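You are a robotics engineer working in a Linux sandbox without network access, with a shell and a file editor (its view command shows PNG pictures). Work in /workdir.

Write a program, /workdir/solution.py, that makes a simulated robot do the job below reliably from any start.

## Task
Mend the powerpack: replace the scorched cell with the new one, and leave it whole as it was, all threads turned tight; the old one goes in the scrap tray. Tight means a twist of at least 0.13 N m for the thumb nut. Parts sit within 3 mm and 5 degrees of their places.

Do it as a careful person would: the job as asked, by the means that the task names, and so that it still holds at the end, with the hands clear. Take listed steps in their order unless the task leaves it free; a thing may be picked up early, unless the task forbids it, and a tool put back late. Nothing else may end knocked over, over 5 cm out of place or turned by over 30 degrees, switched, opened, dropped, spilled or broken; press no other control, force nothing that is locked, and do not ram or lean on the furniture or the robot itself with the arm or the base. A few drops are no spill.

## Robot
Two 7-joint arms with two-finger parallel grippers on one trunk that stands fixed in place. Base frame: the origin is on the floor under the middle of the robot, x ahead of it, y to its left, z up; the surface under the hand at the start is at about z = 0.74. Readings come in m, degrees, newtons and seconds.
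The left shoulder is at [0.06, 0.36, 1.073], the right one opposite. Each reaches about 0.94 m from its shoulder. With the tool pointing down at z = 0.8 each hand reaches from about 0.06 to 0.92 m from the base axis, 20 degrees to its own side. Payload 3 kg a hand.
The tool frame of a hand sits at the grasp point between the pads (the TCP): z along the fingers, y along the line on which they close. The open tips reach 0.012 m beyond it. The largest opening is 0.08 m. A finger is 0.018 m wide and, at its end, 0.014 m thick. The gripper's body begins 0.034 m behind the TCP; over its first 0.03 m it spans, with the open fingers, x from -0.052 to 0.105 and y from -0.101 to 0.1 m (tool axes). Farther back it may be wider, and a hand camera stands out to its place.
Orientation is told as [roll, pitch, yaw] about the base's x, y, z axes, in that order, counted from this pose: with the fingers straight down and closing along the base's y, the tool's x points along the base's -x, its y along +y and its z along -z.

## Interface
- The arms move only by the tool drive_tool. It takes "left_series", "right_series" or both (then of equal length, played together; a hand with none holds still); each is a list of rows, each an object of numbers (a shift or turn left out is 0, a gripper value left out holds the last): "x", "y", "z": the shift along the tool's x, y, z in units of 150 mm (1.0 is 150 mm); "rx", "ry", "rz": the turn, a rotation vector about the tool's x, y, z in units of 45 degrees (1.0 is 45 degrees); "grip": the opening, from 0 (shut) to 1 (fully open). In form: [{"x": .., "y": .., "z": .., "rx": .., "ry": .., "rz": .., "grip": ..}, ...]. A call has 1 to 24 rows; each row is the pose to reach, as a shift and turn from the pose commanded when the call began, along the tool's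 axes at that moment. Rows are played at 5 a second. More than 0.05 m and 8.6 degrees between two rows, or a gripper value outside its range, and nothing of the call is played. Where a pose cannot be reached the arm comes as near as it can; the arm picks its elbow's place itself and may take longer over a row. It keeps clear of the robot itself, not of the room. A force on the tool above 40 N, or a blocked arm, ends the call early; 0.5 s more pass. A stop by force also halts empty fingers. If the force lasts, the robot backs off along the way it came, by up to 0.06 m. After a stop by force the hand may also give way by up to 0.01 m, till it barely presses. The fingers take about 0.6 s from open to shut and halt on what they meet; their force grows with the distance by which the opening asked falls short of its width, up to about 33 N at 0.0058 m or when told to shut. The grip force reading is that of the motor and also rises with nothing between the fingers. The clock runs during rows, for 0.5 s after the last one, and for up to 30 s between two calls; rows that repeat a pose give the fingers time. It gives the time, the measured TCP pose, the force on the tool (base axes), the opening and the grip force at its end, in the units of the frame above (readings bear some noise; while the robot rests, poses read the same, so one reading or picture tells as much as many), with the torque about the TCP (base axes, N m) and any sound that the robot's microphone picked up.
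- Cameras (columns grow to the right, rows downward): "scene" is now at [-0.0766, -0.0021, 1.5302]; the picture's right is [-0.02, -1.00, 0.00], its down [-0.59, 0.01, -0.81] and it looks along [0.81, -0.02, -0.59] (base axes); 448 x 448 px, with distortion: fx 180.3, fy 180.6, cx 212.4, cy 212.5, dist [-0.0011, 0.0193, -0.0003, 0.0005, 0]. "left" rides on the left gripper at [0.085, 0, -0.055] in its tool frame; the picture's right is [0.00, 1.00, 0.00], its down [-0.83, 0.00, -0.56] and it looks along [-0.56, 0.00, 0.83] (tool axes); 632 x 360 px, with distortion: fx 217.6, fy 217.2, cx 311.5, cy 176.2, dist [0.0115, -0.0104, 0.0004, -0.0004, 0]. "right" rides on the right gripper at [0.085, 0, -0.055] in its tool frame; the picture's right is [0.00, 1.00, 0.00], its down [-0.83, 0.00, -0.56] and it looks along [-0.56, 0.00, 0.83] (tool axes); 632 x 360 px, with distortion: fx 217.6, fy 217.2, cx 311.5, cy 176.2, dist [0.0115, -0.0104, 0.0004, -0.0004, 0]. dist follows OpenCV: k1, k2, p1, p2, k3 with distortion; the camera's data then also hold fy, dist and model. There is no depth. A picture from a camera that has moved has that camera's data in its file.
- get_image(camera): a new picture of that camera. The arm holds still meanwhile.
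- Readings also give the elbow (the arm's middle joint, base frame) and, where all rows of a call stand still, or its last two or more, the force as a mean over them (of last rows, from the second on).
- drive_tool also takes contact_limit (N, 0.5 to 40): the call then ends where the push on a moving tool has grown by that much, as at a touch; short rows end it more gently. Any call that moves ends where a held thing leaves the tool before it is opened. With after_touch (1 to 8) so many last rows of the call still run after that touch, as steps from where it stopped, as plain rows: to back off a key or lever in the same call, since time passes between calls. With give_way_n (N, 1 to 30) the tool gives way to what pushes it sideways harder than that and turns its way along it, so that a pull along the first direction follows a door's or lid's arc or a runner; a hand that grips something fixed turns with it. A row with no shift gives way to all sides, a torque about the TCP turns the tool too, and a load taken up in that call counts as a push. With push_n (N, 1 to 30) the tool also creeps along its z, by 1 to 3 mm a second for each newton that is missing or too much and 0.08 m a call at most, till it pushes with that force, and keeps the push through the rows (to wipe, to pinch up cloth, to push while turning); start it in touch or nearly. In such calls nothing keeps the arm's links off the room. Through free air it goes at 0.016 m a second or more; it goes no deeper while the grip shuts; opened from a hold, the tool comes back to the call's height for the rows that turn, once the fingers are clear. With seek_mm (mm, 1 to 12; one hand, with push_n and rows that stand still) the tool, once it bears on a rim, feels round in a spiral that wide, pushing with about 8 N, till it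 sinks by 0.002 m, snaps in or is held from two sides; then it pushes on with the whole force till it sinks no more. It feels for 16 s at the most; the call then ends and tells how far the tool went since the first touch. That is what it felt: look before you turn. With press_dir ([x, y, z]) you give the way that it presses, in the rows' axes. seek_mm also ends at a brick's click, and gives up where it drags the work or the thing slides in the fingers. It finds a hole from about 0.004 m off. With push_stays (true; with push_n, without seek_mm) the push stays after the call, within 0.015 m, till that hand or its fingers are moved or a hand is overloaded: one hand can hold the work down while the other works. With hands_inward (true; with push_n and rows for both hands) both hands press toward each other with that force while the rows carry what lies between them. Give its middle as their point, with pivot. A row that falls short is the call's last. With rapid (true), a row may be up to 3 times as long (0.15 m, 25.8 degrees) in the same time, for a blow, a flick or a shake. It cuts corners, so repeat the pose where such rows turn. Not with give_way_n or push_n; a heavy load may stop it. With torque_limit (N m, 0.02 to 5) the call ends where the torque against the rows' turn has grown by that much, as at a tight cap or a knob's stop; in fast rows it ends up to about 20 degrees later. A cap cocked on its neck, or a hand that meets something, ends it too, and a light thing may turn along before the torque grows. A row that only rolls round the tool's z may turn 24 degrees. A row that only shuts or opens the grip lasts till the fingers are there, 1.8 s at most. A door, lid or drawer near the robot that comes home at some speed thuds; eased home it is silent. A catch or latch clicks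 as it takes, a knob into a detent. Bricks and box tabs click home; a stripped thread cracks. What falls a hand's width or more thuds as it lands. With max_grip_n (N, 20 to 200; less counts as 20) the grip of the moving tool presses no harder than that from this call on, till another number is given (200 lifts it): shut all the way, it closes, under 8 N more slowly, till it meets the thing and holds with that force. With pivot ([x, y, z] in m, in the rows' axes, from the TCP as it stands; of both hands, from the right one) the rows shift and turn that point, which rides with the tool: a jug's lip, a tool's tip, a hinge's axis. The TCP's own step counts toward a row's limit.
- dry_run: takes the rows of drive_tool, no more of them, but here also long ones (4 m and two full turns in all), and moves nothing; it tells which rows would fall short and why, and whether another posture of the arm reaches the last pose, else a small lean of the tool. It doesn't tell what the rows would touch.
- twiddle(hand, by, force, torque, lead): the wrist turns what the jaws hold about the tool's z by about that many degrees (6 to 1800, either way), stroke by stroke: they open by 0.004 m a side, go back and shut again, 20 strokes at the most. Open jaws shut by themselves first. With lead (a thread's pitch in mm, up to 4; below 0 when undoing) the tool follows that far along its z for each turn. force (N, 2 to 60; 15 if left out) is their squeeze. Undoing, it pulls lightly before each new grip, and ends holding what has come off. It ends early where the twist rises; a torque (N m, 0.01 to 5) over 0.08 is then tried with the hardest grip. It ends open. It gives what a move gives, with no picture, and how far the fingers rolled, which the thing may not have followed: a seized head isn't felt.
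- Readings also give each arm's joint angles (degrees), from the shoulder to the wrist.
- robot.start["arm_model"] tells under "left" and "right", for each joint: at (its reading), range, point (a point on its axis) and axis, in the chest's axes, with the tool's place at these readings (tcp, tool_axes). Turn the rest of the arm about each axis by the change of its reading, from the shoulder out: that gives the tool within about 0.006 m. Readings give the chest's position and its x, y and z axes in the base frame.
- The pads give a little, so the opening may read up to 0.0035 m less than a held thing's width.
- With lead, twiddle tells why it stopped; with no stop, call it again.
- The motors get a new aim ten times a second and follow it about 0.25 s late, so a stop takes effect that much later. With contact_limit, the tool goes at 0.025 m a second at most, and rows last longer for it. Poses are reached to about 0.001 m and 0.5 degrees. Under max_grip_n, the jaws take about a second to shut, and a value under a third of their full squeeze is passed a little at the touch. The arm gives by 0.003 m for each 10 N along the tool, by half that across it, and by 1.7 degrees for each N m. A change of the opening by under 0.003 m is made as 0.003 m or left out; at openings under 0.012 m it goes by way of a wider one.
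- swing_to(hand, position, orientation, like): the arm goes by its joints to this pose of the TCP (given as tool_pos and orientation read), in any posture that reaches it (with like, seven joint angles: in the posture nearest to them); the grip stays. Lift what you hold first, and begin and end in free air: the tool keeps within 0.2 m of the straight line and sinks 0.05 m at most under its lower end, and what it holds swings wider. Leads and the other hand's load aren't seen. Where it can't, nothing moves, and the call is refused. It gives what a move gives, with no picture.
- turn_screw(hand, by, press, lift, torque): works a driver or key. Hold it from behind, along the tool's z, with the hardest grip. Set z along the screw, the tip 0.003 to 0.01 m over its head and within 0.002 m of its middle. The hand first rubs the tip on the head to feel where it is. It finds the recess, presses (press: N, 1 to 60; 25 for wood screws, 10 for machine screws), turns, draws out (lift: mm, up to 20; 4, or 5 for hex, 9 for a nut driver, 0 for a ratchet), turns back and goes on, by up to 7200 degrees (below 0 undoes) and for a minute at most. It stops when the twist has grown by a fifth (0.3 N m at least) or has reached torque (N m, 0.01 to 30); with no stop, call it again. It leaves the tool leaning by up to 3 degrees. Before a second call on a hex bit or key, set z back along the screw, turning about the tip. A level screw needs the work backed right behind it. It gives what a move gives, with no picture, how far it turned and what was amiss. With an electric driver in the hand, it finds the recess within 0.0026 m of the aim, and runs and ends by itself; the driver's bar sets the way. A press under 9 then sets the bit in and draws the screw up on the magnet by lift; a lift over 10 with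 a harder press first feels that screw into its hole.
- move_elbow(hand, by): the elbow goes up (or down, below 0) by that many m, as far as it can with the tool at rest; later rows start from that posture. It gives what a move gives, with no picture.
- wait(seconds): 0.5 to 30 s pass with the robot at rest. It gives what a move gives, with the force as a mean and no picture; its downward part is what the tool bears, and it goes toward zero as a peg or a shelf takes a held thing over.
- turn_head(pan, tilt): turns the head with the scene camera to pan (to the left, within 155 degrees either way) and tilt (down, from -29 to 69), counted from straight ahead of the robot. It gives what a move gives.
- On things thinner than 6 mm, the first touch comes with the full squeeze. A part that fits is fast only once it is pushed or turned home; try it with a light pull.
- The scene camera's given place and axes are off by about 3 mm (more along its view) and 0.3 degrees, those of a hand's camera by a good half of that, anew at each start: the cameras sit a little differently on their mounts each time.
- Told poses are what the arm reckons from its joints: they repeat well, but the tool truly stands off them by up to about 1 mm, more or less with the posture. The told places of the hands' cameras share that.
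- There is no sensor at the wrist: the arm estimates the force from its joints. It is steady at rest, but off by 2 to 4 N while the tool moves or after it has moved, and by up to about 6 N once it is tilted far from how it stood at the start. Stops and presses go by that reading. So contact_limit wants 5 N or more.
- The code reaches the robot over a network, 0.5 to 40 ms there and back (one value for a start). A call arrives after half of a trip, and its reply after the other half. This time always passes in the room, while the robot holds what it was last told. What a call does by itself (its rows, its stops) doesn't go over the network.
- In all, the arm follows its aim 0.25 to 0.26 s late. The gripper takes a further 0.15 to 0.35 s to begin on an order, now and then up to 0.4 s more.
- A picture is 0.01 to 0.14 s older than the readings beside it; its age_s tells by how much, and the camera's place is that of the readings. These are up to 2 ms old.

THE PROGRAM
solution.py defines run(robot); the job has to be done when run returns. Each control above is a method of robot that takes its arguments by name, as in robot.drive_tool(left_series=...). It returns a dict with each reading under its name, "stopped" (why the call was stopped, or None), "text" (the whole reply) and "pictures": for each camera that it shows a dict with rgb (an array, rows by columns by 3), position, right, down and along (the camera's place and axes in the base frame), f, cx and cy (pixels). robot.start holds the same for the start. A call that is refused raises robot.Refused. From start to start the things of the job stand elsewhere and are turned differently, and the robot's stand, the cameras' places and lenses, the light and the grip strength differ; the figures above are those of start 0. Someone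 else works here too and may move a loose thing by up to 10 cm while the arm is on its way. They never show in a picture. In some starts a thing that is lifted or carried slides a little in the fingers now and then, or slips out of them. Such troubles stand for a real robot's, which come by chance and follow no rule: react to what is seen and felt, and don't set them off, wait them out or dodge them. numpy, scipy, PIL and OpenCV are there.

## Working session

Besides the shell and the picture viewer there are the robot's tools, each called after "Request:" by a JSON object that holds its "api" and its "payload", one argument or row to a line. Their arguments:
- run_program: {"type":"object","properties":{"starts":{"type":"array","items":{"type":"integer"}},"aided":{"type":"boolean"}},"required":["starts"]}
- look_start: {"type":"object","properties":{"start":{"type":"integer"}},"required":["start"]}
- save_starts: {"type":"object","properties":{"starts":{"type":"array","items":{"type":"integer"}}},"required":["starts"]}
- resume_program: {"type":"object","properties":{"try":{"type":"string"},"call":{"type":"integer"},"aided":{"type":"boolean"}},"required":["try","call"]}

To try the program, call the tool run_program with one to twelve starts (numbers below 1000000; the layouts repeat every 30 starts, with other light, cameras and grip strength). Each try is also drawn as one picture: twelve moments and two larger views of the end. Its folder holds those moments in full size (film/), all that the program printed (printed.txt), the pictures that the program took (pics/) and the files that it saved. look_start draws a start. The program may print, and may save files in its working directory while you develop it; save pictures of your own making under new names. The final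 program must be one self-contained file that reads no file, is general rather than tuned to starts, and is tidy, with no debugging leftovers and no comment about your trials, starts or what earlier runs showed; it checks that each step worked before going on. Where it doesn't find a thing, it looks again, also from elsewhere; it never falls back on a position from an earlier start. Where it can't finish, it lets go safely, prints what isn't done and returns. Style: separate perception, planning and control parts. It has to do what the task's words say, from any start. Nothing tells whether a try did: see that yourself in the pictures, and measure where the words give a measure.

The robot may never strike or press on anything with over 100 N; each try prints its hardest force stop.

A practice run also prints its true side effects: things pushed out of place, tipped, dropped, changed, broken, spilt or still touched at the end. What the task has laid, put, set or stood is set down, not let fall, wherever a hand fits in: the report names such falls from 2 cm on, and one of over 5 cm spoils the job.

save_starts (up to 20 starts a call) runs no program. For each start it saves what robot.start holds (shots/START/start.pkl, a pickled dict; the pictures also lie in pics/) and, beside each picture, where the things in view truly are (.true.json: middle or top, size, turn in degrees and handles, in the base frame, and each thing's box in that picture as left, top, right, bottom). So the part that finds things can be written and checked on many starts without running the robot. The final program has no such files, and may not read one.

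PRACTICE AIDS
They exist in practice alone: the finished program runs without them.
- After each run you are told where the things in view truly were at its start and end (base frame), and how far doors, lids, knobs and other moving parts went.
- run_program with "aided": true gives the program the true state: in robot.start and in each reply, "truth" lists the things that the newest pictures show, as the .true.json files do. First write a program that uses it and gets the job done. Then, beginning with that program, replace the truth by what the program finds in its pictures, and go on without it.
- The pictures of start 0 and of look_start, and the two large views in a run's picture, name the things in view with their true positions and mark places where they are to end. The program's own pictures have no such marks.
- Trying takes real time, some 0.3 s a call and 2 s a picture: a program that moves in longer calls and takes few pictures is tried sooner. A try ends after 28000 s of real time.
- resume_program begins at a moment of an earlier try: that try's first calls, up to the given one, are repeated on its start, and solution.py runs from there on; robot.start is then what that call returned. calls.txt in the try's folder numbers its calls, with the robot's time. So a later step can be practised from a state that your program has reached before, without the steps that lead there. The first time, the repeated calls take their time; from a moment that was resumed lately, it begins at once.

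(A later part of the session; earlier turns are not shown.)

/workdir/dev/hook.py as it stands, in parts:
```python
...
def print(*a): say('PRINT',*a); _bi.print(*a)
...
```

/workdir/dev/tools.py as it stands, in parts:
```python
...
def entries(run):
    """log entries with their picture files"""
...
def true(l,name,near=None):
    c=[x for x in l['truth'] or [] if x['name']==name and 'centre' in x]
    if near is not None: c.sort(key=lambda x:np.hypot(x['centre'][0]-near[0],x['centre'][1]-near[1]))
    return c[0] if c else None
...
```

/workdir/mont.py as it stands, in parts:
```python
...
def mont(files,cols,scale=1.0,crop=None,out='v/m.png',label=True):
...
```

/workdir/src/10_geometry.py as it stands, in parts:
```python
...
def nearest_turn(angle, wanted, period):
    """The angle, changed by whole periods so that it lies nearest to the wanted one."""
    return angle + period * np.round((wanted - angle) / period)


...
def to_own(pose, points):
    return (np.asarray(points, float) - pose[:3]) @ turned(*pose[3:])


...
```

View /workdir/v/a.png

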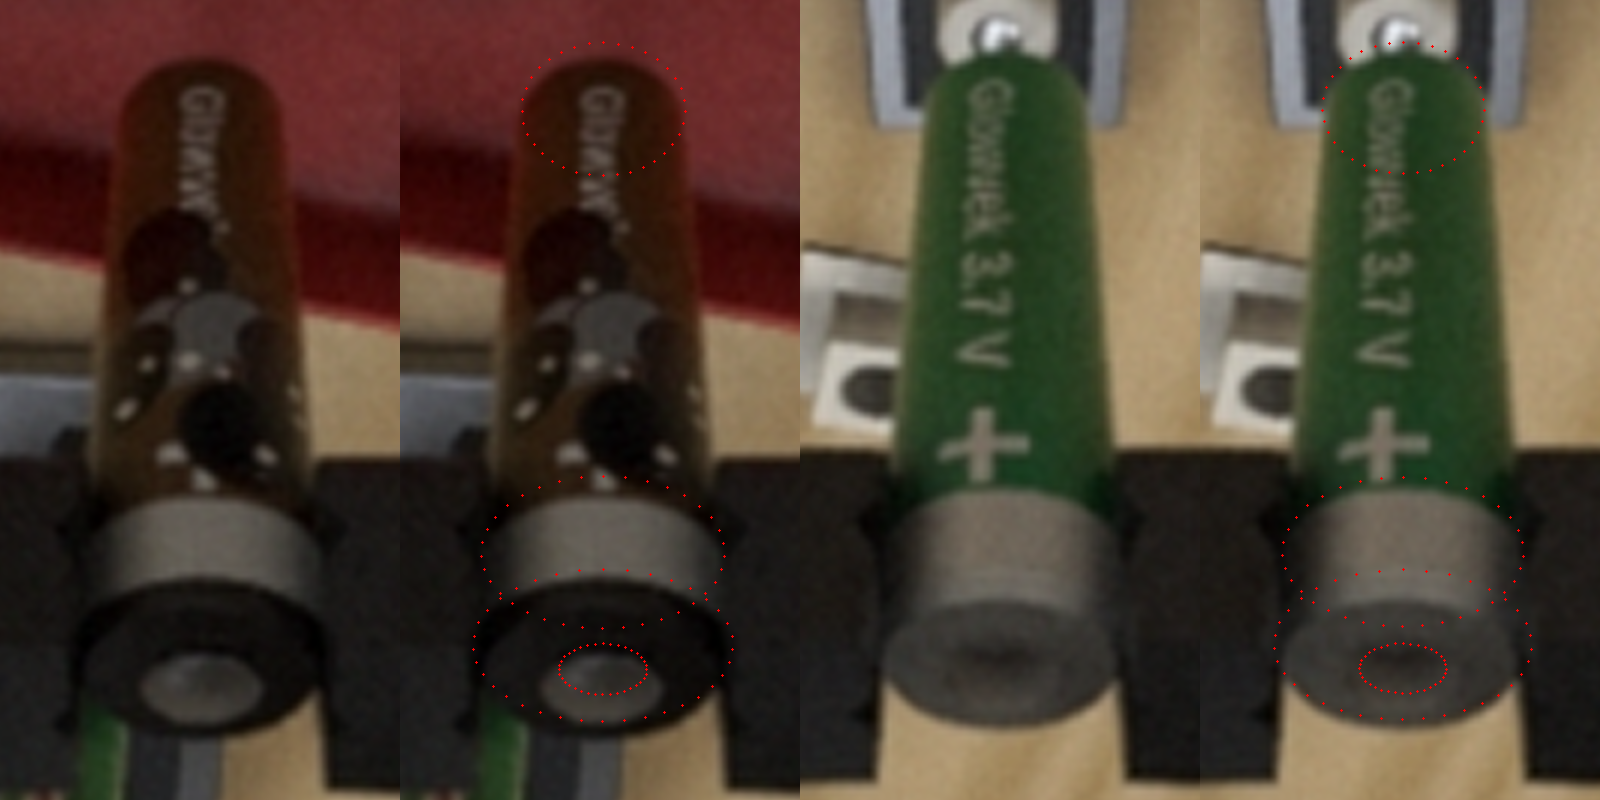

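```bash
cd /workdir && cat mont.py | head -12; for s in 3 5 8 12; do grep -h "twiddle" runs/022_start$s/trace.txt | grep -v STOP | awk '{printf "%s ",$4}'; echo; done; for s in 3 7; do grep twiddle runs/023_start$s/trace.txt | cut -c1-150; done; for s in 1 7; do echo == $s; grep -B4 -A5 "left the" runs/023_start$s/trace.txt | cut -c1-220; done
```

```text
import cv2,sys,numpy as np
def mont(files,cols,scale=1.0,crop=None,out='v/m.png',label=True):
    ims=[]
    for f in files:
        im=cv2.imread(f) if isinstance(f,str) else f
        if crop: im=im[crop[1]:crop[3],crop[0]:crop[2]]
        im=cv2.resize(im,None,fx=scale,fy=scale,interpolation=cv2.INTER_CUBIC if scale>1 else cv2.INTER_AREA)
        if label and isinstance(f,str): cv2.putText(im,f[-34:],(2,12),0,0.4,(0,255,255),1)
        ims.append(im)
    h=max(i.shape[0] for i in ims); w=max(i.shape[1] for i in ims)
    rows=(len(ims)+cols-1)//cols
    M=np.zeros((rows*h,cols*w,3),np.uint8)
-890.0 -900.0 -540.0 1090.0 900.0 209.0 20.0 2.0 2.0 2.0 2.0 1.0 20.0 
-890.0 -900.0 -540.0 1090.0 900.0 184.0 2.0 1.0 1.0 2.0 2.0 20.0 
-890.0 -900.0 -540.0 1090.0 900.0 202.0 20.0 2.0 1.0 2.0 2.0 20.0 20.0 
-880.0 -900.0 -540.0 1100.0 900.0 209.0 20.0 2.0 2.0 2.0 2.0 2.0 20.0 
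 142.6   #36 twiddle -1080 0.21 -> -890.0 [0.5125, -0.0093, 0.8456] [0.2, -0.4, -99.4] None
 217.8   #39 twiddle -1080 0.21 -> -900.0 [0.5126, -0.0106, 0.8476] [0.6, -0.3, -98.8] None
 264.0   #42 twiddle -1080 0.21 -> -540.0 [0.5115, -0.0095, 0.8539] [0.3, -0.2, -99.1] it has come off its thread and is still held
 366.2   #67 twiddle -1080 0.21 -> -900.0 [0.5101, 0.1167, 0.846] [0.4, 0.5, -89.5] None
 442.0   #70 twiddle -1080 0.21 -> -900.0 [0.5092, 0.1171, 0.8478] [0.3, 0.2, -89.1] None
 488.7   #73 twiddle -1080 0.21 -> -540.0 [0.5106, 0.1163, 0.8544] [0.3, 0.6, -88.9] it has come off its thread and is still held
 818.9   #263 twiddle 1440 0.12 -> 1090.0 [0.5105, -0.012, 0.8459] [-0.6, 0.2, -99.6] None
 882.6   #266 twiddle 1440 0.12 -> 900.0 [0.5092, -0.0136, 0.8444] [-0.7, 0.1, -100.2] None
 943.8   #269 twiddle 1440 0.12 -> 597.0 [0.5118, -0.0111, 0.8439] [-0.5, 0.4, 80.2] the twist at the wrist rose to the torque asked for
 133.9   #37 twiddle -1080 0.21 -> -880.0 [0.6137, -0.0597, 0.8457] [0.6, -0.5, -110.2] None
 208.5   #40 twiddle -1080 0.21 -> -900.0 [0.6134, -0.0618, 0.8479] [0.6, -0.1, -109.4] None
 254.3   #43 twiddle -1080 0.21 -> -540.0 [0.6119, -0.0579, 0.8535] [0.5, 0.3, -109.4] it has come off its thread and is still held
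 356.5   #68 twiddle -1080 0.21 -> -880.0 [0.6104, 0.0686, 0.845] [0.1, 0.4, -109.8] None
 432.3   #71 twiddle -1080 0.21 -> -900.0 [0.6089, 0.0679, 0.8472] [0.4, -0.1, -109.6] None
 478.3   #74 twiddle -1080 0.21 -> -540.0 [0.6104, 0.068, 0.8527] [0.5, 0.1, -110.0] it has come off its thread and is still held
 951.1   #352 twiddle 1440 0.12 -> 1100.0 [0.6107, -0.0575, 0.8476] [0.2, -0.3, -109.5] None
1014.0   #355 twiddle 1440 0.12 -> 900.0 [0.6065, -0.0591, 0.846] [0.5, 0.0, -109.8] None
1065.1   #358 twiddle 1440 0.12 -> 454.0 [0.6081, -0.0592, 0.8453] [0.3, -0.3, -2.0] the twist at the wrist rose to the torque asked for
== 1
1228.9 #556 pick_up thumb nut None
1233.6   #559 sight thumb nut True [448.0 -43.2 740.0 | 0.0 0.0 0.0] true [0.447, -0.043, 0.746] yaw 104.0 tilt 0
1240.0   #564 take 0.0195 [-0.4 0.0 -14.0 | 0.0 -0.1 0.0]
1241.3 #565 seat [63.0 0.0 95.0 | 0.0 0.0 0.0] 0.099 0.002
1243.1   #566 STOP drive_tool stopped in row 7 (right hand): the held thing left the tool; the commanded pose is now the measured one [0.4479, -0.0438, 0.9044] [-1.2, 0.4, -1.3] 0.0
1243.1   #566 ['heard: thud']
1244.2 PRINT While trying to screw the second thumb nut on: the thumb nut has left the fingers.
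1246.9   #570 pack [566.8 -47.1 740.0 | 0.0 0.0 84.8] lid {-1: 0.3} true [0.565, -0.047, 0.79] yaw -93.0 tilt 0
1246.9 #570 search thumb nut
1252.1   #573 sight thumb nut True [446.6 -43.6 740.0 | 0.0 0.0 0.0] true [0.447, -0.044, 0.746] yaw 105.0 tilt 0
1252.1 #573 replace_nut 1
1252.1 #573 pick_up thumb nut None
1256.4   #576 sight thumb nut True [447.3 -44.3 740.0 | 0.0 0.0 0.0] true [0.447, -0.044, 0.746] yaw 105.0 tilt 0
1261.9   #580 take 0.0195 [-0.1 0.0 -13.9 | 0.0 0.3 0.0]
1263.2 #581 seat [63.0 0.0 95.0 | 0.0 0.0 0.0] 0.099 0.002
1267.3   #583 STOP drive_tool stopped in row 9 (right hand): the held thing left the tool; the commanded pose is now the measured one [0.4776, -0.0383, 0.9042] [-1.4, -0.4, 0.8] 0.0
1268.4 PRINT While trying to screw the second thumb nut on: the thumb nut has left the fingers.
1272.7   #587 pack [566.9 -47.1 740.0 | 0.0 0.0 84.9] lid {-1: 0.1} true [0.565, -0.047, 0.79] yaw -93.0 tilt 0
1272.7 #587 search thumb nut
1277.4   #590 sight thumb nut True [472.5 -39.8 740.0 | 0.0 0.0 0.0] true [0.472, -0.04, 0.746] yaw 152.0 tilt 0
1277.4 #590 replace_nut 1
1277.4 #590 pick_up thumb nut None
--
1372.3   #691 hold same [-1.2 -0.3 -10.5 | 0.1 -5.3 0.0] centre [575.7  15.5 849.1] true [0.575, 0.016, 0.847] yaw -140.0 tilt 5
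1377.8   #696 touch 10.3 over 841.3 [575.1 20.1 851.6 | -0.1 5.1 84.7]
1378.8 PRINT While trying to screw the second thumb nut on: the thumb nut does not go into its place.
1383.0 #700 set_down [448.0 -44.0 740.0 | 0.0 0.0 0.0]
1384.4   #701 STOP drive_tool stopped in row 5 (right hand): the held thing left the tool; the commanded pose is now the measured one [0.4499, -0.0434, 0.9023] [-2.3, -0.7, -0.4] 0.0
1384.4   #701 ['heard: thud']
1385.6 PRINT While trying to see how the work stands: the thumb nut has left the fingers.
1388.1   #705 pack [566.3 -46.9 740.0 | 0.0 0.0 84.3] lid {-1: 0.2} true [0.565, -0.046, 0.79] yaw -94.0 tilt 0
1388.1 #705 search thumb nut
1392.8   #708 sight thumb nut True [447.9 -65.7 740.0 | 0.0 0.0 0.0] true [0.448, -0.066, 0.746] yaw 135.0 tilt 0
1392.8 #708 replace_nut 1
1392.8 #708 pick_up thumb nut None
== 7
 501.6   #90 sight thumb nut True [444.2 -0.4 740.0 | 0.0 0.0 0.0] true [0.444, 0.0, 0.746] yaw -123.0 tilt 0
 505.8   #94 pack [611.3 5.6 740.0 | 0.0 0.0 91.0] lid {} true [0.611, 0.006, 0.79] yaw -89.0 tilt 0
 505.8 #94 remove_lid
 515.5   #99 take 0.0436 [0.7 0.0 -13.5 | 0.0 -0.0 0.0]
 517.2   #100 STOP drive_tool stopped in row 7 (right hand): the held thing left the tool; the commanded pose is now the measured one [0.6114, 0.0054, 0.8645] [0.5, 1.3, 0.0] 0.0
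 518.5 PRINT While trying to take the lid off: the lid has left the fingers.
 523.8   #105 pack [611.4 5.9 740.0 | 0.0 0.0 90.8] lid {} true [0.611, 0.006, 0.79] yaw -89.0 tilt 0
 523.8 #105 remove_lid
 533.3   #110 take 0.0436 [0.1 0.0 -13.0 | 0.0 0.1 0.0]
 539.9 #114 set_down [460.0 76.0 740.0 | 0.0 0.0 0.9]
 543.1   #117 hold same [0.1 0.0 -13.0 | 0.0 0.1 0.0] centre [459.8  76.4 787.2] true [0.46, 0.076, 0.787] yaw -179.0 tilt 0
--
 793.0 #284 pick_up lid [0.0 0.0 75.0 | 0.0 -0.0 0.0]
 796.8   #287 sight lid True [458.9 76.0 740.0 | 0.0 0.0 1.1] true [0.461, 0.077, 0.747] yaw -179.0 tilt 0
 802.7   #291 take 0.0436 [0.3 0.0 -13.2 | 0.0 0.1 0.0]
 804.0 #292 seat [0.0 0.0 75.0 | 0.0 -0.0 0.0] 0.099 0.003
 805.7   #293 STOP drive_tool stopped in row 7 (right hand): the held thing left the tool; the commanded pose is now the measured one [0.459, 0.0762, 0.9041] [-0.4, 1.5, 0.7] 0.0275
 807.2 PRINT While trying to put the lid back: the lid has left the fingers.
 810.0   #297 pack [611.0 5.1 740.0 | 0.0 0.0 91.1] frame {} true [0.611, 0.006, 0.79] yaw -89.0 tilt 0
 810.0 #297 search lid
 818.4   #301 sight lid True [461.7 77.4 740.0 | 0.0 0.0 0.8] true [0.462, 0.077, 0.747] yaw -179.0 tilt 0
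 818.4 #301 replace_lid
 818.4 #301 pick_up lid [0.0 0.0 75.0 | 0.0 -0.0 0.0]
--
1429.2   #722 hold same [-0.7 -0.1 -12.4 | 0.0 -5.8 0.0] centre [615.7  69.5 849.9] true [0.616, 0.071, 0.849] yaw 69.0 tilt 6
1434.8   #727 touch 9.0 over 843.3 [614.5 72.8 852.3 | -0.1 5.8 86.9]
1435.7 PRINT While trying to screw the second thumb nut on: the thumb nut does not go into its place.
1439.9 #731 set_down [492.0 8.0 740.0 | 0.0 0.0 0.0]
1441.4   #732 STOP drive_tool stopped in row 5 (right hand): the held thing left the tool; the commanded pose is now the measured one [0.4943, 0.0071, 0.9024] [0.2, 0.4, -0.2] 0.0
1441.4   #732 ['heard: thud']
1442.7 PRINT While trying to see how the work stands: the thumb nut has left the fingers.
1445.2   #736 sight powerpack False [608.4 5.8 740.0 | 0.0 0.0 86.9] true [0.608, 0.004, 0.79] yaw -91.0 tilt 0
1445.2 #736 search powerpack
1458.2   #742 pack [609.0 4.4 740.0 | 0.0 0.0 87.2] lid {-1: -0.1} true [0.608, 0.004, 0.79] yaw -91.0 tilt 0
1458.2 #742 search thumb nut
1467.2   #746 sight thumb nut True [490.5 -18.4 740.0 | 0.0 0.0 0.0] true [0.49, -0.019, 0.746] yaw -15.0 tilt 0
--
1603.8 #880 pick_up thumb nut None
1608.2   #883 sight thumb nut True [489.4 -0.6 740.0 | 0.0 0.0 0.0] true [0.49, 0.0, 0.746] yaw -45.0 tilt 0
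1613.7   #887 take 0.0196 [-0.3 0.0 -13.8 | 0.0 -0.0 0.0]
1615.0 #888 seat [63.0 0.0 95.0 | 0.0 0.0 0.0] 0.099 0.002
1618.5   #890 STOP drive_tool stopped in row 5 (right hand): the held thing left the tool; the commanded pose is now the measured one [0.5069, 0.0057, 0.9039] [0.2, 0.7, 0.7] 0.0
1618.5   #890 ['heard: thud']
1619.6 PRINT While trying to screw the second thumb nut on: the thumb nut has left the fingers.
1623.2   #894 pack [609.0 5.1 740.0 | 0.0 0.0 86.9] lid {-1: -0.4} true [0.608, 0.005, 0.79] yaw -91.0 tilt 0
1623.2 #894 search thumb nut
1631.9   #898 sight thumb nut True [502.1 6.0 740.0 | 0.0 0.0 0.0] true [0.502, 0.006, 0.746] yaw -20.0 tilt 0
1631.9 #898 replace_nut 1
1631.9 #898 pick_up thumb nut None
```

```bash
cd /workdir && sed -n '/insert_new/,$p' runs/023_start12/trace.txt | cut -c1-200 | head -90
```

```text
 615.2 #175 insert_new
 615.2 #175 pick_up new cell None
 620.0   #178 sight new cell True [554.8 187.3 740.0 | 0.0 0.0 0.0] true [0.555, 0.188, 0.773] yaw 158.0 tilt 0
 625.0   #182 take 0.0173 [-0.2 0.0 -62.8 | 0.0 0.0 0.0]
 626.3 #183 seat [-11.3 0.0 8.0 | 0.0 0.0 0.0] 0.036 0.008
 633.5   #189 hold SLID [1.4 0.3 -64.9 | 0.0 0.1 0.0] centre [561.7 -55.7 895.4] true [0.562, -0.057, 0.898] yaw 160.0 tilt 0
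 642.8   #194 hold same [1.4 0.3 -64.9 | 0.0 0.1 0.0] centre [562.8 -56.7 812.8] true [0.563, -0.058, 0.815] yaw 160.0 tilt 0
 653.0   #201 hold same [1.4 0.3 -64.9 | 0.0 0.1 0.0] centre [562.8 -56.4 813.2] true [0.563, -0.058, 0.815] yaw 159.0 tilt 0
 661.5   #206 hold same [1.4 0.3 -64.9 | 0.0 0.1 0.0] centre [561.5 -56.6 812.5] true [0.562, -0.058, 0.815] yaw 159.0 tilt 0
 671.8   #213 hold same [1.4 0.3 -64.9 | 0.0 0.1 0.0] centre [560.6 -57.8 812.7] true [0.561, -0.059, 0.815] yaw 160.0 tilt 0
 683.4   #221 hold same [1.4 0.3 -64.9 | 0.0 0.1 0.0] centre [561.7 -58.7 812.6] true [0.562, -0.06, 0.815] yaw 160.0 tilt 1
 689.1   #226 touch 29.0 over 808.9 [563.0 -59.9 837.9 | 0.1 -0.3 91.5]
 690.2   #228 hold same [1.4 0.3 -64.9 | 0.0 0.1 0.0] centre [563.8 -58.  812.8] true [0.564, -0.059, 0.815] yaw 160.0 tilt 1
 695.8   #233 touch 29.9 over 808.9 [564.0 -57.3 838.8 | 0.0 0.2 91.0]
 696.9   #235 hold same [1.4 0.3 -64.9 | 0.0 0.1 0.0] centre [563.8 -56.  812.8] true [0.564, -0.057, 0.815] yaw 160.0 tilt 0
 702.4   #240 touch 30.1 over 808.9 [563.0 -55.7 839.0 | 0.0 -0.3 91.4]
 703.2   #242 hold same [1.4 0.3 -64.9 | 0.0 0.1 0.0] centre [562.5 -54.1 812.2] true [0.563, -0.055, 0.814] yaw 160.0 tilt 1
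 708.6   #247 touch 29.9 over 808.9 [561.0 -56.2 838.8 | -0.2 -0.3 91.0]
 709.7   #249 hold same [1.4 0.3 -64.9 | 0.0 0.1 0.0] centre [560.3 -55.4 812.8] true [0.561, -0.056, 0.815] yaw 160.0 tilt 1
 715.7   #254 touch 28.5 over 808.9 [560.5 -58.4 837.4 | -0.3 0.4 91.4]
 716.8   #256 hold same [1.4 0.3 -64.9 | 0.0 0.1 0.0] centre [560.1 -57.  812.3] true [0.56, -0.058, 0.814] yaw 160.0 tilt 1
 727.1   #263 hold same [1.4 0.3 -64.9 | 0.0 0.1 0.0] centre [560.7 -58.8 813.1] true [0.561, -0.06, 0.815] yaw 160.0 tilt 1
 731.8   #267 touch 29.1 over 808.9 [562.4 -61.1 838.0 | 0.1 -0.3 91.3]
 732.9   #269 hold same [1.4 0.3 -64.9 | 0.0 0.1 0.0] centre [562.6 -60.5 813. ] true [0.563, -0.061, 0.815] yaw 160.0 tilt 1
 738.5   #274 touch 30.0 over 808.9 [564.4 -61.1 838.9 | 0.0 -0.2 91.3]
 739.4   #276 hold same [1.4 0.3 -64.9 | 0.0 0.1 0.0] centre [564.1 -59.7 813.2] true [0.564, -0.061, 0.815] yaw 160.0 tilt 1
 744.8   #281 touch 29.9 over 808.9 [566.4 -58.7 838.8 | 0.0 -0.2 91.3]
 745.9   #283 hold same [1.4 0.3 -64.9 | 0.0 0.1 0.0] centre [565.9 -57.3 812.9] true [0.566, -0.058, 0.815] yaw 160.0 tilt 1
 749.7   #286 touch 30.0 over 808.9 [565.0 -56.4 838.9 | -0.1 0.3 90.8]
 750.6 PRINT While trying to put the new cell in: the new cell does not go into its place.
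 754.5 #290 set_down [492.0 -60.0 740.0 | 0.0 0.0 90.0]
 757.8   #293 hold same [1.4 0.3 -64.9 | 0.0 0.1 0.0] centre [491.8 -60.8 812.6] true [0.492, -0.062, 0.815] yaw 159.0 tilt 0
 763.2   #296 touch 2.0 over 800.9 [492.4 -61.3 802.9 | 0.0 -0.2 90.2]
 767.8   #300 sight new cell True [492.7 -61.1 740.0 | 0.0 0.0 0.0] true [0.493, -0.061, 0.773] yaw 159.0 tilt 0
 772.0   #303 pack [560.9 -47.9 740.0 | 0.0 0.0 90.5] o-oo {} true [0.561, -0.048, 0.79] yaw -90.0 tilt 0
 772.0 #303 insert_new
 772.0 #303 pick_up new cell None
 776.7   #306 sight new cell True [492.5 -60.8 740.0 | 0.0 0.0 0.0] true [0.493, -0.061, 0.773] yaw 159.0 tilt 0
 783.9   #312 take 0.0173 [-0.5 0.0 -62.6 | 0.0 -0.1 0.0]
 785.2 #313 seat [-11.3 0.0 8.0 | 0.0 0.0 0.0] 0.036 0.008
 790.5   #319 hold same [-0.5 0.0 -62.6 | 0.0 -0.1 0.0] centre [560.7 -59.2 897.7] true [0.561, -0.059, 0.898] yaw 160.0 tilt 0
 797.5   #322 touch 3.9 over 806.6 [561.2 -58.7 810.5 | 0.0 0.2 90.7]
 804.2   #327 pack [561.0 -48.0 740.0 | 0.0 0.0 90.4] oooo {} true [0.561, -0.048, 0.79] yaw -90.0 tilt 0
 804.2 #327 replace_frame
 804.2 #327 pick_up frame [0.0 0.0 66.0 | 0.0 0.0 0.0]
 808.9   #330 sight frame False [477.1 63.6 740.0 | 0.0 0.0 91.0] true [0.477, 0.064, 0.744] yaw -89.0 tilt 0
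 808.9 #330 search frame
 814.1   #333 sight frame False [477.1 63.6 740.0 | 0.0 0.0 91.0] true [0.477, 0.064, 0.744] yaw -89.0 tilt 0
 820.4   #336 sight frame True [477.6 63.5 740.0 | 0.0 0.0 91.2] true [0.477, 0.064, 0.744] yaw -89.0 tilt 0
 825.8   #339 sight frame False [477.6 63.5 740.0 | 0.0 0.0 91.2] true [0.477, 0.064, 0.744] yaw -89.0 tilt 0
 825.8 #339 search frame
 830.9   #342 sight frame False [477.6 63.5 740.0 | 0.0 0.0 91.2] true [0.477, 0.064, 0.744] yaw -89.0 tilt 0
 837.2   #345 sight frame True [478.0 64.2 740.0 | 0.0 0.0 91.2] true [0.477, 0.064, 0.744] yaw -89.0 tilt 0
 842.6   #348 sight frame False [478.0 64.2 740.0 | 0.0 0.0 91.2] true [0.477, 0.064, 0.744] yaw -89.0 tilt 0
 842.6 #348 search frame
 847.7   #351 sight frame False [478.0 64.2 740.0 | 0.0 0.0 91.2] true [0.477, 0.064, 0.744] yaw -89.0 tilt 0
 854.0   #354 sight frame True [478.1 63.6 740.0 | 0.0 0.0 91.2] true [0.477, 0.064, 0.744] yaw -89.0 tilt 0
 859.4   #357 sight frame False [478.1 63.6 740.0 | 0.0 0.0 91.2] true [0.477, 0.064, 0.744] yaw -89.0 tilt 0
 859.4 #357 search frame
 864.6   #360 sight frame False [478.1 63.6 740.0 | 0.0 0.0 91.2] true [0.477, 0.064, 0.744] yaw -89.0 tilt 0
 871.0   #363 sight frame True [477.7 64.0 740.0 | 0.0 0.0 91.2] true [0.477, 0.064, 0.744] yaw -89.0 tilt 0
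 871.0 PRINT While trying to put the frame back: the frame is not seen in one place.
 875.0   #366 pack [560.5 -48.2 740.0 | 0.0 0.0 90.4] oooo {} true [0.561, -0.048, 0.79] yaw -90.0 tilt 0
 875.0 #366 search frame
 883.0   #370 sight frame False [477.7 64.0 740.0 | 0.0 0.0 91.2] true [0.477, 0.064, 0.744] yaw -89.0 tilt 0
 889.2   #373 sight frame True [477.7 63.7 740.0 | 0.0 0.0 91.3] true [0.477, 0.064, 0.744] yaw -89.0 tilt 0
 889.2 #373 replace_frame
 889.2 #373 pick_up frame [0.0 0.0 66.0 | 0.0 0.0 0.0]
 894.5   #376 sight frame False [477.7 63.7 740.0 | 0.0 0.0 91.3] true [0.477, 0.064, 0.744] yaw -89.0 tilt 0
 894.5 #376 search frame
 899.6   #379 sight frame False [477.7 63.7 740.0 | 0.0 0.0 91.3] true [0.477, 0.064, 0.744] yaw -89.0 tilt 0
 905.8   #382 sight frame True [477.7 63.9 740.0 | 0.0 0.0 91.2] true [0.477, 0.064, 0.744] yaw -89.0 tilt 0
 911.1   #385 sight frame False [477.7 63.9 740.0 | 0.0 0.0 91.2] true [0.477, 0.064, 0.744] yaw -89.0 tilt 0
 911.1 #385 search frame
 916.2   #388 sight frame False [477.7 63.9 740.0 | 0.0 0.0 91.2] true [0.477, 0.064, 0.744] yaw -89.0 tilt 0
 922.4   #391 sight frame True [477.6 64.0 740.0 | 0.0 0.0 91.2] true [0.477, 0.064, 0.744] yaw -89.0 tilt 0
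 927.8   #394 sight frame False [477.6 64.0 740.0 | 0.0 0.0 91.2] true [0.477, 0.064, 0.744] yaw -89.0 tilt 0
 927.8 #394 search frame
 932.9   #397 sight frame False [477.6 64.0 740.0 | 0.0 0.0 91.2] true [0.477, 0.064, 0.744] yaw -89.0 tilt 0
 939.2   #400 sight frame True [477.5 63.6 740.0 | 0.0 0.0 91.3] true [0.477, 0.064, 0.744] yaw -89.0 tilt 0
 944.5   #403 sight frame False [477.5 63.6 740.0 | 0.0 0.0 91.3] true [0.477, 0.064, 0.744] yaw -89.0 tilt 0
 944.5 #403 search frame
 949.7   #406 sight frame False [477.5 63.6 740.0 | 0.0 0.0 91.3] true [0.477, 0.064, 0.744] yaw -89.0 tilt 0
 956.0   #409 sight frame True [477.8 63.9 740.0 | 0.0 0.0 91.2] true [0.477, 0.064, 0.744] yaw -89.0 tilt 0
 956.0 PRINT While trying to put the frame back: the frame is not seen in one place.
 960.0   #412 pack [560.5 -48.1 740.0 | 0.0 0.0 90.6] oooo {} true [0.561, -0.048, 0.79] yaw -90.0 tilt 0
 960.0 #412 search frame
 967.9   #416 sight frame False [477.8 63.9 740.0 | 0.0 0.0 91.2] true [0.477, 0.064, 0.744] yaw -89.0 tilt 0
 974.2   #419 sight frame True [478.4 63.6 740.0 | 0.0 0.0 91.3] true [0.477, 0.064, 0.744] yaw -89.0 tilt 0
 974.2 #419 replace_frame
```

```bash
cd /workdir/dev && cat > holds.py <<'EOF'
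from tools import *
N={'lid':'contact lid','frame':'cell frame'}; CZ={'lid':0.0075,'frame':0.0045,'thumb nut':0.0065}
for run in sys.argv[1:]:
    log=json.load(open('/workdir/runs/%s/log.json'%run)); last=None
    for l in log:
        if l['held']:
            t=true(l,N.get(l['held'],l['held']),l['pose'])
            if not t: continue
            c=to_own(np.array(l['pose']),t['centre'])*1e3; c[2]-=CZ.get(l['held'],0.033)*1e3
            key=(l['held'],tuple(np.round(c/2.0)))
            if last is None or last[0]!=l['held'] or np.abs(last[1]-c).max()>1.3 or last[2]<l['n']-25:
                print(run,l['n'],l['held'],c.round(1),'tilt',t['tilt'],'hand pitch %.0f'%l['pose'][4],'yaw %.0f'%nearest_turn(t['yaw']-l['pose'][5],0,180) if l['held'] in N else '','gap',l['gap'])
            last=(l['held'],c,l['n'])
EOF
python3 holds.py 023_start1 023_start3 023_start7 023_start12
```

```text
023_start1 48 thumb nut [  0.2  -0.  -14.4] tilt 0 hand pitch -0  gap 0.0198
023_start1 81 thumb nut [ -0.1  -0.8 -14.9] tilt 0 hand pitch 0  gap 0.0198
023_start1 104 lid [ -0.3   0.3 -12.9] tilt 0 hand pitch 0 yaw 0 gap 0.0434
023_start1 129 scorched cell [  0.   -0.4 -63.1] tilt 0 hand pitch 0  gap 0.017
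023_start1 156 new cell [ -0.3   0.4 -63.7] tilt 0 hand pitch 0  gap 0.017
023_start1 180 lid [ -0.7  -0.5 -13.9] tilt 0 hand pitch 0 yaw 1 gap 0.0434
023_start1 208 lid [  0.2  -0.3 -14.9] tilt 0 hand pitch 0 yaw 0 gap 0.0434
023_start1 240 frame [ -0.8   0.1 -12.7] tilt 0 hand pitch 0 yaw -0 gap 0.0335
023_start1 264 lid [  2.3   0.2 -13.4] tilt 0 hand pitch -0 yaw -0 gap 0.0434
023_start1 292 thumb nut [ -1.1   0.4 -12.7] tilt 0 hand pitch -0  gap 0.0198
023_start1 323 thumb nut [ -1.   -0.4 -13.1] tilt 0 hand pitch 0  gap 0.0195
023_start1 603 thumb nut [ -0.7  -0.7 -12.4] tilt 0 hand pitch 0  gap 0.0198
023_start1 721 thumb nut [  0.6   0.1 -13.1] tilt 0 hand pitch 0  gap 0.0195
023_start3 48 thumb nut [ -0.2  -1.3 -14.1] tilt 1 hand pitch 0  gap 0.0201
023_start3 79 thumb nut [ -0.9  -0.5 -14. ] tilt 0 hand pitch 0  gap 0.0201
023_start3 102 lid [ -0.4  -0.1 -12.6] tilt 0 hand pitch 0 yaw 0 gap 0.0435
023_start3 127 frame [  0.3  -0.3 -12.9] tilt 0 hand pitch 0 yaw -0 gap 0.0333
023_start3 152 scorched cell [ -0.3  -0.9 -62.7] tilt 0 hand pitch -0  gap 0.0173
023_start3 177 new cell [ -0.1  -0.2 -61.8] tilt 0 hand pitch -0  gap 0.0173
023_start3 200 frame [  0.5  -0.1 -12.2] tilt 0 hand pitch 0 yaw 0 gap 0.0337
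023_start3 227 lid [ -0.7  -0.4 -13.2] tilt 0 hand pitch 0 yaw 0 gap 0.0435
023_start3 253 thumb nut [ -1.5  -0.4 -12.9] tilt 0 hand pitch 0  gap 0.0201
023_start3 284 thumb nut [ -1.2  -0.3 -13.4] tilt 0 hand pitch 0  gap 0.0197
023_start3 517 thumb nut [  0.9   0.4 -13.5] tilt 0 hand pitch -0  gap 0.0197
023_start3 554 thumb nut [ -1.   -0.9 -14.3] tilt 0 hand pitch 0  gap 0.0197
023_start3 938 thumb nut [  0.6   0.1 -13.8] tilt 0 hand pitch 0  gap 0.0197
023_start7 49 thumb nut [  0.2  -0.3 -13.7] tilt 1 hand pitch -0  gap 0.0198
023_start7 80 thumb nut [ -0.4  -0.2 -13.7] tilt 0 hand pitch -0  gap 0.0198
023_start7 114 lid [ -0.3  -0.1 -13.6] tilt 0 hand pitch -0 yaw 0 gap 0.0436
023_start7 139 frame [ -0.6   0.  -13.4] tilt 0 hand pitch -0 yaw -0 gap 0.0337
023_start7 197 scorched cell [  0.5  -0.  -63.7] tilt 1 hand pitch 0  gap 0.0172
023_start7 225 new cell [  3.7   0.2 -63. ] tilt 1 hand pitch 0  gap 0.0172
023_start7 249 new cell [  0.2  -0.2 -62.8] tilt 0 hand pitch 0  gap 0.0172
023_start7 273 frame [  0.2  -0.2 -13.9] tilt 1 hand pitch -0 yaw -0 gap 0.0337
023_start7 314 lid [  2.4   0.5 -14.1] tilt 0 hand pitch 0 yaw 1 gap 0.0436
023_start7 342 thumb nut [  0.4  -0.1 -14. ] tilt 0 hand pitch 0  gap 0.0198
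023_start7 375 thumb nut [  0.2   0.1 -13.5] tilt 0 hand pitch -0  gap 0.02
023_start7 759 thumb nut [ -0.8  -0.  -15.3] tilt 0 hand pitch 0  gap 0.0196
023_start7 866 thumb nut [ -0.9   0.1 -17.3] tilt 1 hand pitch 0  gap 0.0196
023_start7 910 thumb nut [  0.4   0.2 -12.7] tilt 0 hand pitch 0  gap 0.0198
023_start12 48 thumb nut [ -0.2   0.  -16. ] tilt 0 hand pitch -0  gap 0.0199
023_start12 79 thumb nut [  0.7   0.3 -13.5] tilt 0 hand pitch 0  gap 0.0199
023_start12 104 lid [  1.   -0.2 -12.8] tilt 0 hand pitch -0 yaw -0 gap 0.0435
023_start12 129 frame [ -1.    0.5 -13.1] tilt 1 hand pitch 0 yaw -1 gap 0.0334
023_start12 161 scorched cell [  0.   -0.7 -62.5] tilt 1 hand pitch 0  gap 0.0173
023_start12 186 new cell [  0.5   0.2 -62.5] tilt 0 hand pitch -0  gap 0.0173
```

```bash
cd /workdir/dev && cat > show.py <<'EOF'
from tools import *
ims=[]
for a in sys.argv[1:]:
    run,ns=a.split(':'); f={l['n']:l['file'] for l in entries(run)}
    for n in map(int,ns.split(',')):
        k=min(f,key=lambda x:abs(x-n)); im=cv2.imread(f[k]); cv2.putText(im,'%s %d'%(run,k),(2,12),0,0.45,(0,255,255),1); ims.append(im)
mont(ims,2,1.25 if len(ims)<=4 else 1.1,out='/workdir/v/a.png')
EOF
python3 show.py 023_start1:179,220,256 023_start12:330,333 023_start7:287
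```

```text
(no output)
```

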